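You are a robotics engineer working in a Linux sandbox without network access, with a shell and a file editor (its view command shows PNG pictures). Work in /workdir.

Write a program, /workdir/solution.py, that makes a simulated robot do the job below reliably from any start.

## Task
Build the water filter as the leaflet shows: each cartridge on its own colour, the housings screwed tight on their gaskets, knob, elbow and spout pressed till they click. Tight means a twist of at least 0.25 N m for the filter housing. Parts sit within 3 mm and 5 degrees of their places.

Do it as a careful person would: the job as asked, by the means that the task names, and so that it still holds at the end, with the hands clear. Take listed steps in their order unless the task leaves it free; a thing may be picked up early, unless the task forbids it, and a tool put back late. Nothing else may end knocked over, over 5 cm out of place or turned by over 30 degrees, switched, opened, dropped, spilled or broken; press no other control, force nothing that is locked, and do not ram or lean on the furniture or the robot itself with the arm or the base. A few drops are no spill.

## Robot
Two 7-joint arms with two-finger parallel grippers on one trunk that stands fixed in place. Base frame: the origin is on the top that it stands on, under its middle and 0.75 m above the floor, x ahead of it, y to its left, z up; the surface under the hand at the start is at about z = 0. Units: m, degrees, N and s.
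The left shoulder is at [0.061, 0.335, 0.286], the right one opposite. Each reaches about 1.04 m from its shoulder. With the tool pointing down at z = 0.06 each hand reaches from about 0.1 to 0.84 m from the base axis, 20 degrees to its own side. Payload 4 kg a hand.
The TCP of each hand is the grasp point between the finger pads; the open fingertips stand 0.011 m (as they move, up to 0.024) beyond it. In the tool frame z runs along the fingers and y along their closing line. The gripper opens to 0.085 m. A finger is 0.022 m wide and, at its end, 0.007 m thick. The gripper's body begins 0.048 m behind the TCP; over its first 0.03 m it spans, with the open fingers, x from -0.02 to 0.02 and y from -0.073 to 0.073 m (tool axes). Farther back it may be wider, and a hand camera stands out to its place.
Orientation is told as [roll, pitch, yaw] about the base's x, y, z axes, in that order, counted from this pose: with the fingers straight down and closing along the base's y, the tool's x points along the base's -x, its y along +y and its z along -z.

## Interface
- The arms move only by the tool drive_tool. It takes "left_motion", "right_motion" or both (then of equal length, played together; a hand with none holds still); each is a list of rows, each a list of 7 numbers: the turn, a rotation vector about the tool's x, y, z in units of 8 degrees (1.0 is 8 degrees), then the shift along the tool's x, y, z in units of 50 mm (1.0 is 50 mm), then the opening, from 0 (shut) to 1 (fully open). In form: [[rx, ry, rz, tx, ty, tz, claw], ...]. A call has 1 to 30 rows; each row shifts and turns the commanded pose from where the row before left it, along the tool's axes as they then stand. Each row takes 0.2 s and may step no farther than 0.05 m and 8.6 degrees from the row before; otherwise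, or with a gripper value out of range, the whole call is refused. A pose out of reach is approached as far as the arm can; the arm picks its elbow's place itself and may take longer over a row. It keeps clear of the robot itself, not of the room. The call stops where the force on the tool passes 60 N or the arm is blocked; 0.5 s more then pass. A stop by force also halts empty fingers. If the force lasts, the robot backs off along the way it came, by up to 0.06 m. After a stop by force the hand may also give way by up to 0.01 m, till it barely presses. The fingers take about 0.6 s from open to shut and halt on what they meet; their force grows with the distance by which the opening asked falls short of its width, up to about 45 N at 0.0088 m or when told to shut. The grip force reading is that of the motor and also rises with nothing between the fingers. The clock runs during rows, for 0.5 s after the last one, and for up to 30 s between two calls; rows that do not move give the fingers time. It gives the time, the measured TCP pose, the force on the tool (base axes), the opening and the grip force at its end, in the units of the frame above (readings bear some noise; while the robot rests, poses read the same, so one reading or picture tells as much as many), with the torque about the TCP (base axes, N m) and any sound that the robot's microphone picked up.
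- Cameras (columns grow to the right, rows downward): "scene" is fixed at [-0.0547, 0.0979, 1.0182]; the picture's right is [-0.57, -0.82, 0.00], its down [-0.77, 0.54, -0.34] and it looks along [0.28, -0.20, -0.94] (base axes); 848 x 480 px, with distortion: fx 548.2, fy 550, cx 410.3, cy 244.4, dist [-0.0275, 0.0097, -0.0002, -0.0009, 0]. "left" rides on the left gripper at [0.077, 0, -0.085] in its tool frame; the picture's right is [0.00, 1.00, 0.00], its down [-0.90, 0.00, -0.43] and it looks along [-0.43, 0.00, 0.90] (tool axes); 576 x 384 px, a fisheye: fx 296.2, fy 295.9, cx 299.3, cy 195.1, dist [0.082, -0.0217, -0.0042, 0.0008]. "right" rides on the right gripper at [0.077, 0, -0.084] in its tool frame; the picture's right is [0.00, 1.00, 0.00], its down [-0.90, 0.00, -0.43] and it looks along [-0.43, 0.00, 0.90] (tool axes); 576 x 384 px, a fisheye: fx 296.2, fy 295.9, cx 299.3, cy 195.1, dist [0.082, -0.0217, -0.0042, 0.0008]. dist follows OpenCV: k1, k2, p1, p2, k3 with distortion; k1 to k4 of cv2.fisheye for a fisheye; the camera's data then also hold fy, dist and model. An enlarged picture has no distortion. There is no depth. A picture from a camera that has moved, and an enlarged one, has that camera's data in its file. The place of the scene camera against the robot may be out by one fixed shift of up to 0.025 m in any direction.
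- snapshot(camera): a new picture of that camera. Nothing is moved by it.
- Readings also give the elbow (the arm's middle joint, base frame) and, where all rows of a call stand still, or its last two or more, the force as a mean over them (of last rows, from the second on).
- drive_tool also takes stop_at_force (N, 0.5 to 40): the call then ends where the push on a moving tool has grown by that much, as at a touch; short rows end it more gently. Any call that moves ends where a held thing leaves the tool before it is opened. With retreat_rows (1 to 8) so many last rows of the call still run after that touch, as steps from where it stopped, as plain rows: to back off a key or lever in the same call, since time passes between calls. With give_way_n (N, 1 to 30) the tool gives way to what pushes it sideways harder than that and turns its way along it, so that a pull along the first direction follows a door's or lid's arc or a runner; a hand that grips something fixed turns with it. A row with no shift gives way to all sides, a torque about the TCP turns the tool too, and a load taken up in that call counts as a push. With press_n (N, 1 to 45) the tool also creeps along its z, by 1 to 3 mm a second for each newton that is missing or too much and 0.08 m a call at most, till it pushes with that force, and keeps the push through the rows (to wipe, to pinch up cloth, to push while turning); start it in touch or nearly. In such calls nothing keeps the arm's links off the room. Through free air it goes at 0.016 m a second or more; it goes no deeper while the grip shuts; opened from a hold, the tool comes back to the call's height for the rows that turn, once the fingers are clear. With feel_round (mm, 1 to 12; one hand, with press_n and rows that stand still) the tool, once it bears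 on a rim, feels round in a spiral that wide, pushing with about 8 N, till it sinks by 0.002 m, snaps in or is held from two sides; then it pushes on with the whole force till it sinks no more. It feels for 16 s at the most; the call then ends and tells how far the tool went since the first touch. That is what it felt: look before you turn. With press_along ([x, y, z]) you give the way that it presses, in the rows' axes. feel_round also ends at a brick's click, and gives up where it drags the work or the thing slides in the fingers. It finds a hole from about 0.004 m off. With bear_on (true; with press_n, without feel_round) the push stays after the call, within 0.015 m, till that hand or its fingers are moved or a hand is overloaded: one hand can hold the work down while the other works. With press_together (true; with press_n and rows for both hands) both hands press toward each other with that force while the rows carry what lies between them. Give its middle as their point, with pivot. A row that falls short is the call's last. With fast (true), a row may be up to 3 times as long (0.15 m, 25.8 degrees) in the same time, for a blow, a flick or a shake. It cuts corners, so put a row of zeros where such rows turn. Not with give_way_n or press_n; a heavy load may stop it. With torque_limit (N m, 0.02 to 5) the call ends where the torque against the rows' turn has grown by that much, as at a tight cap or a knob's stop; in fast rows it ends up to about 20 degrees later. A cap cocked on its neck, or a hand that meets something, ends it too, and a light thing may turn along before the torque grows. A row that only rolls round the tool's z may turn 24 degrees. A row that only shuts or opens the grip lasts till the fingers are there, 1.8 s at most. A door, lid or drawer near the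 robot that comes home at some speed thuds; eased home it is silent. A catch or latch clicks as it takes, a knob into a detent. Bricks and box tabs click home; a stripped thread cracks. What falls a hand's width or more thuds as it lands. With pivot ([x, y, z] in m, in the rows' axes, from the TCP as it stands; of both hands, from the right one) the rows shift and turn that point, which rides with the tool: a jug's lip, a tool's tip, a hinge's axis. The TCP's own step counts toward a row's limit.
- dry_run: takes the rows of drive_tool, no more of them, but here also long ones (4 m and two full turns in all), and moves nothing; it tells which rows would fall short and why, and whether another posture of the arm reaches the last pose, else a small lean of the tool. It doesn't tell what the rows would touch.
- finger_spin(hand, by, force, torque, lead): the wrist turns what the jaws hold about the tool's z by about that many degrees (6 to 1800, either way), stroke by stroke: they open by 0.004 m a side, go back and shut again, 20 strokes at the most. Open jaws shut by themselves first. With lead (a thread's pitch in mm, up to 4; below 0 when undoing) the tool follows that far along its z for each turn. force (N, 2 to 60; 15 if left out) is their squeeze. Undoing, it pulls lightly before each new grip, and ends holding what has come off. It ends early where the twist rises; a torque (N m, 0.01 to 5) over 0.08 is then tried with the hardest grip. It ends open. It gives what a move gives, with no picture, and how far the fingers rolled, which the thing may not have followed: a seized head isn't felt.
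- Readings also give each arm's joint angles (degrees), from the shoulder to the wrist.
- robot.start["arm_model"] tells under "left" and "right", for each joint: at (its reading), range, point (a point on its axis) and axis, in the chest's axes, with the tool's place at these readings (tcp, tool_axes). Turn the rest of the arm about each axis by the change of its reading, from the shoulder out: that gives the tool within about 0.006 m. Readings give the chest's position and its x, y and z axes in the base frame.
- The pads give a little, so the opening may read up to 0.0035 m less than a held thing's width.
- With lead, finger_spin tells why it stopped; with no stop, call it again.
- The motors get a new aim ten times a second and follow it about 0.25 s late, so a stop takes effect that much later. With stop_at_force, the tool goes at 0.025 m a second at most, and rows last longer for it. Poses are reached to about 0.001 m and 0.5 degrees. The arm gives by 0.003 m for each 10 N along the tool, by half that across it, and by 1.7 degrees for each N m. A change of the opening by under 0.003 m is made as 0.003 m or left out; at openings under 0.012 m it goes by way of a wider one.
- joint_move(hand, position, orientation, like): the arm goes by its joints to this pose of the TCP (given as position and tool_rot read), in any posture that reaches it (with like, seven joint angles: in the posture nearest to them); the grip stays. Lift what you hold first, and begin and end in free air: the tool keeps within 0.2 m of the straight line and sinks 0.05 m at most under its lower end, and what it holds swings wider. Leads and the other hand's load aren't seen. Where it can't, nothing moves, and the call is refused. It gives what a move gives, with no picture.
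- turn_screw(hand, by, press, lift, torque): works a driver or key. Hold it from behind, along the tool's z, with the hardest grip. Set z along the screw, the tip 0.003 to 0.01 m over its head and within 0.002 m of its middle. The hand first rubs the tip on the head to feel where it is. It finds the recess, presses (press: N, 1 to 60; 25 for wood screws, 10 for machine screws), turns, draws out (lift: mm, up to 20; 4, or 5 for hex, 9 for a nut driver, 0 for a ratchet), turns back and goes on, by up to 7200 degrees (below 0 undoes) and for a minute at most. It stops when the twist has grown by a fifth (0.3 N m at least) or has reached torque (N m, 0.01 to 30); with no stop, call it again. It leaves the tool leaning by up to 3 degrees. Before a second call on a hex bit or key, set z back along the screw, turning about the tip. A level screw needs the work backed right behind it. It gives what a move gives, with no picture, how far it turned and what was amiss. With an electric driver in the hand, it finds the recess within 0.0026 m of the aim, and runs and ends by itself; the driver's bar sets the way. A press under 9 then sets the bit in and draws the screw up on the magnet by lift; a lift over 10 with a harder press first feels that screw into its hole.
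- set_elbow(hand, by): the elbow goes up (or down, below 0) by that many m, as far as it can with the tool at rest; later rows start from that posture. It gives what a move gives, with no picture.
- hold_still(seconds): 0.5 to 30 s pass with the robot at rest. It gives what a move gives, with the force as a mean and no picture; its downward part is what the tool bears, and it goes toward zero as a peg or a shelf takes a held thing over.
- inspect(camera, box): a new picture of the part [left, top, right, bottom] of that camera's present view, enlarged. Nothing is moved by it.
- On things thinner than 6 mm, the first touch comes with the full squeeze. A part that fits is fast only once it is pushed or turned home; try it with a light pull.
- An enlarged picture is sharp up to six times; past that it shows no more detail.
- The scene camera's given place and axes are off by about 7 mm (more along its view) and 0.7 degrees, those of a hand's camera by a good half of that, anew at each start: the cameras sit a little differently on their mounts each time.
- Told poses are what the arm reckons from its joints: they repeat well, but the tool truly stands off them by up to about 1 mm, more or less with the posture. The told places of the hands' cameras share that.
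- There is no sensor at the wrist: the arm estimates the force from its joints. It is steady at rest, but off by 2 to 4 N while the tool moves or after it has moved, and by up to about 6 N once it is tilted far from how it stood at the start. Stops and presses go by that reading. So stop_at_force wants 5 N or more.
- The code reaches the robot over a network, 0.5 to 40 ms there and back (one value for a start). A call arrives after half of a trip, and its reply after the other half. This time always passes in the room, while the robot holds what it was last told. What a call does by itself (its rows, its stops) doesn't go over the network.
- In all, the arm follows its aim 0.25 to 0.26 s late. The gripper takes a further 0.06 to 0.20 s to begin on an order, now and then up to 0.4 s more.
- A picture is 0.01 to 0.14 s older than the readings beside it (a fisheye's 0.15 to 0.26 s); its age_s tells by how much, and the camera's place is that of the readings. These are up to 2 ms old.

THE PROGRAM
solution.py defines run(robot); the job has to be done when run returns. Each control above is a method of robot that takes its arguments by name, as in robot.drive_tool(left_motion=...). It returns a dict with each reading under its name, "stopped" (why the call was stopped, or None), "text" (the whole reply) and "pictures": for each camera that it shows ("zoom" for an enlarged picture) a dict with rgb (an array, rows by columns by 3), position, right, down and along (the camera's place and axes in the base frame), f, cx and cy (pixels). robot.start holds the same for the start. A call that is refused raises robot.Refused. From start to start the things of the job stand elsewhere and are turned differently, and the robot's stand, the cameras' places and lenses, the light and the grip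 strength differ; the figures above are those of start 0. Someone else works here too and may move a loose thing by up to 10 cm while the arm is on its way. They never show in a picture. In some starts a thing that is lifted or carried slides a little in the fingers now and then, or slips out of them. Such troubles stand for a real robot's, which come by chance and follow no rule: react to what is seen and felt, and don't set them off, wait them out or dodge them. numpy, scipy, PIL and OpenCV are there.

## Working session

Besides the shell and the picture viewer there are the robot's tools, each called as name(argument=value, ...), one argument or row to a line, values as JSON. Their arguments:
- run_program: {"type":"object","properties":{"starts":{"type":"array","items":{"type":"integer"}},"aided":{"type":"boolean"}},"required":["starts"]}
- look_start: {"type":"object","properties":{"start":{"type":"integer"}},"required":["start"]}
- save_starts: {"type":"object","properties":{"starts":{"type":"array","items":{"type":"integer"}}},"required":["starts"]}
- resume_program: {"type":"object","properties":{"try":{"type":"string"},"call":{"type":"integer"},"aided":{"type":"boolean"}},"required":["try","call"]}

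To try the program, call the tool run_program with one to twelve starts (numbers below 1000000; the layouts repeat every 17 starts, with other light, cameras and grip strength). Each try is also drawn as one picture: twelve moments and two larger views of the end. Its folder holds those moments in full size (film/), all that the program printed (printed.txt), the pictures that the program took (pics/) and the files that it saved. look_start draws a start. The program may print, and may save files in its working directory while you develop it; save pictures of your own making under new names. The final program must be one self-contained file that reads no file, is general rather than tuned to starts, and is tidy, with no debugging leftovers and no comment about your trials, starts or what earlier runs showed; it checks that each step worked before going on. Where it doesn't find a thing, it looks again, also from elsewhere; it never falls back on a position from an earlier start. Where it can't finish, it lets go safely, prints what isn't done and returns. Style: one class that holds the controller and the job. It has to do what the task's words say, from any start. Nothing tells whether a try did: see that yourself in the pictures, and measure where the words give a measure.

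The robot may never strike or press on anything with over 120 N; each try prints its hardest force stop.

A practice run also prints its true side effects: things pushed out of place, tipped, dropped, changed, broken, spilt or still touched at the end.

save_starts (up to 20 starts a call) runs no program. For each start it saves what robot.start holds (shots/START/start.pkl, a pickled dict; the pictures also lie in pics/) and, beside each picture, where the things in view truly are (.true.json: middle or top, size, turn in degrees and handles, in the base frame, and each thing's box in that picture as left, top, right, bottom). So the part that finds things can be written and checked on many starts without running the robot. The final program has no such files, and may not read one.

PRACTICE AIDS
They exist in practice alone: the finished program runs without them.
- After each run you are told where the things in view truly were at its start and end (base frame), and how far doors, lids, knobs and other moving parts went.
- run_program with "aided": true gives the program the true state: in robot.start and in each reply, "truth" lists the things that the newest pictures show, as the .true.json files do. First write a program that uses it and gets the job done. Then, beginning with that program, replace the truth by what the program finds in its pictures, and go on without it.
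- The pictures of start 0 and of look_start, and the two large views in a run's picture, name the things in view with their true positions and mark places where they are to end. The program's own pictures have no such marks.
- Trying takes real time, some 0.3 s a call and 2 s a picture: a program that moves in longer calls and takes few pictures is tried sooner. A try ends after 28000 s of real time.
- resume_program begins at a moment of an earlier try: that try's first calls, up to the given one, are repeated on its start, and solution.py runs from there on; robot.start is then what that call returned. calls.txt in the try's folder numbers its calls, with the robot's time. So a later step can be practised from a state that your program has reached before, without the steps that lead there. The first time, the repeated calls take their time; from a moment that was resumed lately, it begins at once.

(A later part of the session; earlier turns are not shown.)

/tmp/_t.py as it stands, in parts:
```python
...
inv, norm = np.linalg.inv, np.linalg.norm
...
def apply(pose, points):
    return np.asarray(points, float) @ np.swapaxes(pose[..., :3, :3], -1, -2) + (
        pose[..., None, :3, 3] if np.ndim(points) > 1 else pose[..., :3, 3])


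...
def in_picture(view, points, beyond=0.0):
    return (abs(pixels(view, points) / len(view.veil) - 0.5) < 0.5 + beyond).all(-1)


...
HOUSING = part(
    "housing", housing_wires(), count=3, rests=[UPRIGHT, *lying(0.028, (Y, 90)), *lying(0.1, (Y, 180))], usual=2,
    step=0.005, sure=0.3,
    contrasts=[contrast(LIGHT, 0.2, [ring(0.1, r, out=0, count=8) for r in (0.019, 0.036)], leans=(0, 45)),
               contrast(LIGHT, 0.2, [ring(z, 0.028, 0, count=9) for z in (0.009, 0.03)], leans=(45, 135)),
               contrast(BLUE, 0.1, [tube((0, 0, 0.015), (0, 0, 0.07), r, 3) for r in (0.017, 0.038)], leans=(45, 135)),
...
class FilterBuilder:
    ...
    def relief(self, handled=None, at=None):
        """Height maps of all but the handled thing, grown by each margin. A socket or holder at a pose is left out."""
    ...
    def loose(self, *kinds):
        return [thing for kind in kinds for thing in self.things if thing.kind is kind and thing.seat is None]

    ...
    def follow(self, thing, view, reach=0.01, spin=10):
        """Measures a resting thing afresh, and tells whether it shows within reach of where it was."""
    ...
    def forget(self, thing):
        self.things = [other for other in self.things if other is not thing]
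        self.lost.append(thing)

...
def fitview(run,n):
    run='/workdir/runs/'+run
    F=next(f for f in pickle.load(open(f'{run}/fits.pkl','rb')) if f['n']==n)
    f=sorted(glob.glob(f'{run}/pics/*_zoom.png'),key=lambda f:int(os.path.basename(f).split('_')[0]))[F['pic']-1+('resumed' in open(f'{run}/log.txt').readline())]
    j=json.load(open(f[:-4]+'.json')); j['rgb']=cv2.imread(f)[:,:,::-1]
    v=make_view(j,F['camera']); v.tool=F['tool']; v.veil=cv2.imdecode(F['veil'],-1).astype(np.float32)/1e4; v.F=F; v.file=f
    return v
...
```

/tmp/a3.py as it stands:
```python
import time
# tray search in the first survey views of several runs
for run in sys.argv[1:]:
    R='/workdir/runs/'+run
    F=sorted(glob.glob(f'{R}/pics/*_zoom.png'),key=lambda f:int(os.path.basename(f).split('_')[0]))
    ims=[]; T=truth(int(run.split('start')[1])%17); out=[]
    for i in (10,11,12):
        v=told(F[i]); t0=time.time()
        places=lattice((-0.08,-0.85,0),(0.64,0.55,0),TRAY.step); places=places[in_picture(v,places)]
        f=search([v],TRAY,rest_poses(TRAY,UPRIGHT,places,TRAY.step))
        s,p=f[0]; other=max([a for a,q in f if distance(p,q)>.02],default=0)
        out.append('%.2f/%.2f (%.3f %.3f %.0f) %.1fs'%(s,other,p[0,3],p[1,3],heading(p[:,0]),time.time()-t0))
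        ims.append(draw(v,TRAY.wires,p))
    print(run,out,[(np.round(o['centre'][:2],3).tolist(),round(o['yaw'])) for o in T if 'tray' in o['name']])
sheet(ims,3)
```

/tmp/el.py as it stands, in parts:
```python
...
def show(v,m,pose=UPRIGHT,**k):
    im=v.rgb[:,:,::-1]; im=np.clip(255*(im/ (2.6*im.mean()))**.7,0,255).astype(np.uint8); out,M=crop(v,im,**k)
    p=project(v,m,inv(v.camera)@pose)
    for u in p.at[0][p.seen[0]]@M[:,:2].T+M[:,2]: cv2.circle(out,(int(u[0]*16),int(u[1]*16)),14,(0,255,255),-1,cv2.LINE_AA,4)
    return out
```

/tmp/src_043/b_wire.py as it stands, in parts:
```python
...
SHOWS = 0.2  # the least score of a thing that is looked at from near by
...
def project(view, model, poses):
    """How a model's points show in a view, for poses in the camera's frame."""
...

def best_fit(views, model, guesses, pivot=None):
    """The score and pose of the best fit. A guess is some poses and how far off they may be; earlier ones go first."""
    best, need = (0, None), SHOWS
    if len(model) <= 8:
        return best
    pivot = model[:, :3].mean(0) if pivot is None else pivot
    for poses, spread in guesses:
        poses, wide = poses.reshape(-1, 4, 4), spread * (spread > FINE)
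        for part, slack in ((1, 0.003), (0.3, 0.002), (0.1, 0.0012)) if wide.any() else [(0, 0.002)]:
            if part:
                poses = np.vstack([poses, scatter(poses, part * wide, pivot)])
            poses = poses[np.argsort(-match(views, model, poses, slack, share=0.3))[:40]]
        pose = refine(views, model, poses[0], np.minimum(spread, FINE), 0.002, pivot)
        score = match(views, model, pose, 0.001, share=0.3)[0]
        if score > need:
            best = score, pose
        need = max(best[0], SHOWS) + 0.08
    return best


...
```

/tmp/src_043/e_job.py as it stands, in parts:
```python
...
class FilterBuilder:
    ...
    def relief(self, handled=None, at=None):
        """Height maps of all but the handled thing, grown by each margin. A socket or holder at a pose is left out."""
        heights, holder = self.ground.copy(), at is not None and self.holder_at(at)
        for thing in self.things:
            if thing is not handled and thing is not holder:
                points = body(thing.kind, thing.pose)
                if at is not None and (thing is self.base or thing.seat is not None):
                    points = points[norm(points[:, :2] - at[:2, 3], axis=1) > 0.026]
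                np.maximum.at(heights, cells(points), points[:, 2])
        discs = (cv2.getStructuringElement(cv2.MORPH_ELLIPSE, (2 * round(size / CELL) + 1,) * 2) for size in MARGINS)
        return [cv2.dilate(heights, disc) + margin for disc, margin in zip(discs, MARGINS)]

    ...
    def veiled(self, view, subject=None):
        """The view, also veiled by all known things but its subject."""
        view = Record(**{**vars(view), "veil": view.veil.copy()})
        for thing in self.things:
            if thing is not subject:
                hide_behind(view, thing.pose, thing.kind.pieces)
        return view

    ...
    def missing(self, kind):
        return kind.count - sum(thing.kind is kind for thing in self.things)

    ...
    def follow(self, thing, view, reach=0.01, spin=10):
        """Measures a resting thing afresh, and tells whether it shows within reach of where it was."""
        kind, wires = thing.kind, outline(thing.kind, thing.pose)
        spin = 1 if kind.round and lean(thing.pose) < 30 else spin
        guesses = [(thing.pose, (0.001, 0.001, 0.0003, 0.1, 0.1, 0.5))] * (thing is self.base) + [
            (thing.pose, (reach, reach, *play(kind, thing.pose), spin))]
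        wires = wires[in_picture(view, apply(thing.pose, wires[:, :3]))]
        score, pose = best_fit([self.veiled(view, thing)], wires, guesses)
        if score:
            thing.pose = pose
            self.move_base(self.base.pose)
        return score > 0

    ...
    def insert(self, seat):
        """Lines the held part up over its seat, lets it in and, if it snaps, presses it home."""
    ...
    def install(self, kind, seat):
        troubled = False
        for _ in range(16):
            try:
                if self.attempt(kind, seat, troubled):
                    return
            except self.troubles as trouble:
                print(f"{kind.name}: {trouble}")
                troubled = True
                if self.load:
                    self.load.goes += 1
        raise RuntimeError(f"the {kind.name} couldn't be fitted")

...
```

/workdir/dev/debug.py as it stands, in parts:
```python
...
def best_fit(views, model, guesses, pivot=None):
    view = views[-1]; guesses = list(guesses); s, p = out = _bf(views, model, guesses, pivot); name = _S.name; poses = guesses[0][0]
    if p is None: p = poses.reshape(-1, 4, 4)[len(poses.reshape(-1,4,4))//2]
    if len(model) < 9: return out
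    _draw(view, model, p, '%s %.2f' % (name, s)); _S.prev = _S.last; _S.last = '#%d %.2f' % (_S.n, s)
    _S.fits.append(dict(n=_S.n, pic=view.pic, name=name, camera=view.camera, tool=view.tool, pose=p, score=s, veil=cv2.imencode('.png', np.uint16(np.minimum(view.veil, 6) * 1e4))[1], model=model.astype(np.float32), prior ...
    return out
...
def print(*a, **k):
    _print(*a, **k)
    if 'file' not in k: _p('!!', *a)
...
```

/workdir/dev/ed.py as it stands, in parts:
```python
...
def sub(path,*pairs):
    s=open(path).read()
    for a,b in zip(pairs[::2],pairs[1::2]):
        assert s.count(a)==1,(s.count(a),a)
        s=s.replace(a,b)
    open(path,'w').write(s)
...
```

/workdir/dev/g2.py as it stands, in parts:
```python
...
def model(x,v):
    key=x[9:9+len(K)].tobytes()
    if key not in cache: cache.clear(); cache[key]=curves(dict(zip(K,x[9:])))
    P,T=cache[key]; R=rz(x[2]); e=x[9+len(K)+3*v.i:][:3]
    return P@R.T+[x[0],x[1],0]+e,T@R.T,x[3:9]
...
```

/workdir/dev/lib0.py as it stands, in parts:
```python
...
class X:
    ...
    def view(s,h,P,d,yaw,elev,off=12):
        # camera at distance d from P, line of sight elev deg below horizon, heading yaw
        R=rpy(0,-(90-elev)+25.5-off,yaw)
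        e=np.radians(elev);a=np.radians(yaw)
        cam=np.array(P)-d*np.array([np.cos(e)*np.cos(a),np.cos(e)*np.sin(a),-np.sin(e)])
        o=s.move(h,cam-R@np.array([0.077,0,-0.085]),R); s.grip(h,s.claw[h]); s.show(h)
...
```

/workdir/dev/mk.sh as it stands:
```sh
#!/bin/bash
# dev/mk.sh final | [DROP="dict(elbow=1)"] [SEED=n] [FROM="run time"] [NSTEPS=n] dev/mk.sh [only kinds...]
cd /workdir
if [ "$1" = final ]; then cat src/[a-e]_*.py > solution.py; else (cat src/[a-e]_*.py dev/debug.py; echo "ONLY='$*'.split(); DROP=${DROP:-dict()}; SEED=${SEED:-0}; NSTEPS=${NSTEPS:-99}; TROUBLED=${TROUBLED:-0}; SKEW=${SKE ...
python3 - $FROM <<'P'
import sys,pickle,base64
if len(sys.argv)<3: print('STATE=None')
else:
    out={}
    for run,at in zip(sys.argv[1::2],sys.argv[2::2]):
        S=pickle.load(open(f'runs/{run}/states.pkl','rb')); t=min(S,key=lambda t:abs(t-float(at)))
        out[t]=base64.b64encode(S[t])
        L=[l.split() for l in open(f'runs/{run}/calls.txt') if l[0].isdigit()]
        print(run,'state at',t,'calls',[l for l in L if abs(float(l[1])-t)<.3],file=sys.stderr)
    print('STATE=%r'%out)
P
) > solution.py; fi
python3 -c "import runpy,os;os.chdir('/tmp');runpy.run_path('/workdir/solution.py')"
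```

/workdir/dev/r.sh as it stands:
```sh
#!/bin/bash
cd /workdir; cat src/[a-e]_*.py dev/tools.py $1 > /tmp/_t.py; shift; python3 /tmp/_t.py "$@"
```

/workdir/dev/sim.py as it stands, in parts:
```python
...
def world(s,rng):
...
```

```bash
cd /workdir; cat > /tmp/e1.py <<'E'
import sys; sys.path.insert(0,'/workdir/dev')
from ed import sub
sub('src/b_wire.py', '''def best_fit(views, model, guesses, pivot=None):
    """The score and pose of the best fit. A guess is some poses and how far off they may be; earlier ones go first."""
''', '''def best_fit(views, model, guesses, pivot=None, margin=0.08):
    """The score and pose of the best fit to a model, or 0 and None if it doesn't show.

    A guess is some poses and how far off they may be. A later guess has to beat the earlier ones by the margin.
    """
''')
sub('src/b_wire.py', "need = max(best[0], SHOWS) + 0.08", "need = max(best[0], SHOWS) + margin")
sub('src/e_job.py', '''        wires = wires[in_picture(view, apply(thing.pose, wires[:, :3]))]
        score, pose = best_fit([self.veiled(view, thing)], wires, guesses)
''', '''        view, wires = self.veiled(view, thing), wires[in_picture(view, apply(thing.pose, wires[:, :3]))]
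        seen = project(view, wires, inv(view.camera) @ thing.pose).seen.sum()  # a few points may fit by chance
        score, pose = best_fit([view], wires, guesses, margin=max(0.08, 6 / (seen + 1)))
''')
sub('src/e_job.py', '''        for thing in self.things:
            if thing is not handled and thing is not holder:
''', '''        mislaid = [thing for thing in self.lost[-1:] if self.missing(thing.kind) and thing.pose[2, 3] < 0.06]
        for thing in self.things + mislaid:
            if thing is not handled and thing is not holder:
''')
sub('src/e_job.py', "for _ in range(16):\n            try:", "for _ in range(24):\n            try:")
E
python3 /tmp/e1.py; grep -n "forget(" src/e_job.py; grep -n "def new_thing" -A8 src/*.py; grep -n "count" src/c_parts.py | head; sed -n 283,322p src/e_job.py; sed -n 433,452p src/e_job.py
```

```text
40:                self.forget(thing)
389:                self.forget(thing)
427:            return self.forget(thing)
546:    def forget(self, thing):
564:            self.forget(thing)
583:                self.forget(thing)
619:            self.forget(thing)
654:        self.forget(thing)
711:            self.forget(thing)
src/c_parts.py:264:def new_thing(kind, pose):
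src/c_parts.py-265-    """A thing on the table. Its grip is its pose in the hand that holds it, its seat its pose on the base."""
src/c_parts.py-266-    return Record(kind=kind, pose=pose, origin=pose, hand=None, width=None, grip=None, seat=None, colour=None,
src/c_parts.py-267-                  fast=False, picks=0, goes=0)
69:    necks = [placed(neck, ring(0.045, 0.0186, out=-1), ring(0.0462, 0.0233, count=12), ring(0.0488, 0.0051, count=8))
72:    return np.vstack([*necks, *slab, placed(INLET, ring(0.046, 0.0119, count=16)),
73:                      placed(STEM, ring(0.043, 0.0103, count=8)),
74:                      placed(OUTLET, ring(0.0485, 0.013, count=8), ring(0.0467, 0.0073, count=8))])
80:                  ring(0.0214, 0.0073, count=16), ring(0.0253, 0.0052, count=12))
91:    return np.vstack([ring(0.0195, 0.0092, up=-1, count=16), tube((0, 0, 0.021), (0, 0, 0.047), 0.0091, 7),
92:                      ring(0.0496, 0.0091, up=0, count=20), ring(0.052, 0.008, out=0, count=16),
97:    return np.vstack([ring(0, 0.029, up=-1), ring(0, 0.0245, -1, 0), ring(0.016, 0.029, up=0, count=12),
98:                      ring(0.016, 0.0264, up=0, count=12), tube((0, 0, 0.018), (0, 0, 0.072), 0.028, 10),
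131:    defaults = dict(count=1, round=True, stem=[], contrasts=[], marks=None, usual=1, propped=False, step=0.004,
    # ------------------------------------------------------------ looking

    def look(self, hand, centre, radius):
        """An enlarged picture of a ball round the centre, veiled by the hand's own fingers."""
        self.call("hold_still", seconds=0.5)
        tool, lens = self.tool(hand), self.lenses[hand]
        local = apply(inv(tool @ self.mounts[hand]), centre)
        angle = np.arccos(local[2] / norm(local))
        at = (lens["cx"], lens["cy"]) + lens["f"] * (angle + lens["dist"][0] * angle ** 3) * local[:2] / norm(local[:2])
        size = int(np.clip(2.1 * lens["f"] * radius / norm(local), 96, 340))
        corner = np.clip(at - size / 2, 0, np.array(lens["rgb"].shape[1::-1]) - size).astype(int)
        picture = self.robot.inspect(camera=hand, box=[*corner.tolist(), *(corner + size).tolist()])["pictures"]["zoom"]
        view = make_view(picture, tool @ self.mounts[hand])
        view.tool = tool
        hide_behind(view, tool, gripper_pieces(self.state[hand + "_gripper_width"]))
        return view

    def veiled(self, view, subject=None):
        """The view, also veiled by all known things but its subject."""
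        view = Record(**{**vars(view), "veil": view.veil.copy()})
        for thing in self.things:
            if thing is not subject:
                hide_behind(view, thing.pose, thing.kind.pieces)
        return view

    def overlook(self, hand, spot, bearing=0, away=0.44, subject=None):
        """A picture from over a spot, with the camera turned by a bearing if it can be; None if it can't get there."""
        aside = np.array([0, 25, -25, 50, -50, 90, -90])[:, None]
        tools = turn(Z, heading(spot - self.arms[hand].shoulder) + 180 + bearing + aside) @ turn(
            Y, np.array([11, 0, 25, -12, 40])) @ DOWN
        tools[..., :3, 3] = spot - apply(tools, self.mounts[hand][:3, 3] + away * np.array([-0.29, 0, 0.957]))
        cost = self.strain(hand, tools, FULL_OPENING, self.relief(self.load)) + abs(aside) / 25 + np.arange(5) / 4
        ball = (middle(subject.kind, subject.pose), subject.kind.radius + 0.025) if subject else (spot, 0.48 * away)
        with suppress(*self.troubles):
            if cost.min() < PENALTIES[1]:
                self.travel(hand, tools.reshape(-1, 4, 4)[cost.argmin()])
                if not self.load:
                    self.set_fingers(hand, FULL_OPENING)
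                return self.look(hand, *ball)
        return None
    def survey(self):
        """Looks for all missing parts, beginning where the last one was lost."""
        stations = STATIONS
        if self.lost:
            near = middle(self.lost[-1].kind, self.lost[-1].pose) * (1, 1, 0)
            stations = [near, *STATIONS[np.argsort(norm(STATIONS - near, axis=1))]]
        for tour, bearing in enumerate((0, 70, -70)):
            views = []
            for spot in stations:
                view = any(map(self.missing, PARTS)) and self.overlook(nearer_hand(spot), spot, bearing)
                if view:
                    views.append(view)
                    if self.lost or bearing:
                        self.review(view)
                        self.recover(views, tour)
                    else:
                        self.detect(views)
        if any(map(self.missing, PARTS)):
            raise RuntimeError("not found: " + ", ".join(kind.name for kind in PARTS if self.missing(kind)))
```

```bash
cd /workdir; sed -i 's/^def best_fit(views, model, guesses, pivot=None):/def best_fit(views, model, guesses, pivot=None, margin=0.08):/; s/out = _bf(views, model, guesses, pivot);/out = _bf(views, model, guesses, pivot, margin);/' dev/debug.py
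cat > /tmp/a2.py <<'E'
run='043_start113'
v=fitview(run,75); F=v.F; model=F['model'].astype(float)
print(project(v,model[:0],inv(v.camera)@F['prior']).seen.sum(), best_fit([v],model[:0],[(F['prior'],(0.001,)*6)],margin=6.0))
g=[(F['prior'],(0.001,0.001,0.0003,0.1,0.1,0.5)),(F['prior'],(0.018,0.018,0.001,0.5,0.5,10))]
for m in (0.08,6/17):
    s,p=best_fit([v],model,g,margin=m); print(m,s,(p-F['prior'])[:3,3]*1e3)
E
dev/r.sh /tmp/a2.py; cat dev/sim.py | head -40; awk 'length>120' src/*.py; dev/mk.sh final; wc solution.py; cp -r src /tmp/src_044
```

```text
0 (0, None)
0.08 0.6565199506375977 [ 4.4979  2.0375 -0.1907]
0.35294117647058826 0.5372274784039489 [ 0.05   -0.1061 -0.0718]
import time
KN={k.name:k for k in PARTS}; KN2={**KN,'holder':HOLDERS['spout'],'holder2':HOLDERS['elbow'],'tray':TRAY}
class Mock:
    class Refused(Exception): pass
    def __init__(s,n): s.start=pickle.load(open(f'/workdir/shots/{n}/start.pkl','rb')); s.log=[]
    def put(s,hand,pose,q):
        J=s.J; return {hand+'_position':pose[:3,3].tolist(),hand+'_tool_rot':Rotation.from_matrix((pose@DOWN)[:3,:3]).as_euler('xyz',degrees=True).tolist(),hand+'_joint angles':list(q),'stopped':None,'text':''}
    def joint_move(s,hand,position,orientation,like):
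        s.log.append((hand,np.array(s.J.state[hand+'_joint angles']),np.array(like)))
        return s.put(hand,arm_forward(s.J.arms[hand],like)[2],like)
    def drive_tool(s,left_motion=None,right_motion=None,**o):
        hand='left' if left_motion else 'right'; p=s.J.tool(hand); q=np.array(s.J.state[hand+'_joint angles']); arm=s.J.arms[hand]
        for r in left_motion or right_motion:
            p=p@shift(*np.array(r[3:6])*.05)@frame((0,0,0),Rotation.from_rotvec(np.array(r[:3])*8,degrees=True).as_matrix())
        sw=np.arange(-60,61,5); Q,room=arm_inverse(arm,np.array([p]*len(sw)),sw); q=Q[norm(Q-q,axis=1).argmin()]
        return s.put(hand,p,q)
def world(s,rng):
    m=Mock(s); J=m.J=FilterBuilder(m); T=truth(s); b=[o for o in T if o['name'].endswith('base')][0]
    J.base=new_thing(BASE,shift(*b['centre'][:2])@turn(Z,b['yaw'])); J.things.append(J.base)
    J.ground=surroundings(body(BASE,J.base.pose)[:,0].max()+.012,J.base.pose[1,3])
    for o in sorted(T,key=lambda o:o.get('tilt',0)):
        k=KN.get(o['name'].split()[-1])
        if not k: continue
        P=shift(*o['centre'])@turn(Z,o['yaw'])@shift(*-middle(k,UPRIGHT))
        if o['tilt']>45:
            tr=cKDTree(np.vstack([body(t.kind,t.pose) for t in J.things]))
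            for i in range(100):
                P=shift(*o['centre'])@turn(Z,rng.uniform(0,360))@turn(Y,90)@shift(*-middle(k,UPRIGHT))
                if tr.query(body(k,P)[::5],distance_upper_bound=.02)[0].min()>.006: break
        if o['tilt']<45: P[2,3]=o['foot_top_z'][0]
        J.things.append(new_thing(k,P)); J.things[-1].colour=np.zeros(3)
    for h in HANDS:
        q=arm_inverse(J.arms[h],RESTS[h])[0]; J.state.update(m.put(h,RESTS[h],q))
    return J
def seat_it(J,t,seat):
    t.seat=seat@shift(z=t.kind.home); t.pose=J.base.pose@t.seat
def mock_pick(J,p):
    t,h=p.thing,p.hand; pts=body(t.kind,t.pose)
    lift=shift(z=pts[:,2].max()+0.015-apply(t.pose@p.grasp,hand_cloud(p.width))[:,2].min())
    J.travel(h,lift@t.pose@p.grasp); J.drive(h,t.pose@p.grasp); J.state[h+'_gripper_width']=p.width
 1797 11458 96877 solution.py
```

```bash
cd /workdir; cat > /tmp/a3b.py <<'E'
J=world(0,np.random.default_rng(0))
t=J.loose(HOUSING)[0]; a=J.relief()[0].sum(); J.forget(t); b=J.relief()[0].sum(); J.lost=[]; c=J.relief()[0].sum(); print(a,b,c)
v=fitview('043_start113',75)
v.rgb=v.rgb
print(J.follow(J.base,v,0.018))
E
cat dev/sim.py /tmp/a3b.py > /tmp/a3.py; dev/r.sh /tmp/a3.py
```

```text
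-375762.7 -375762.7 -376397.8
False
```

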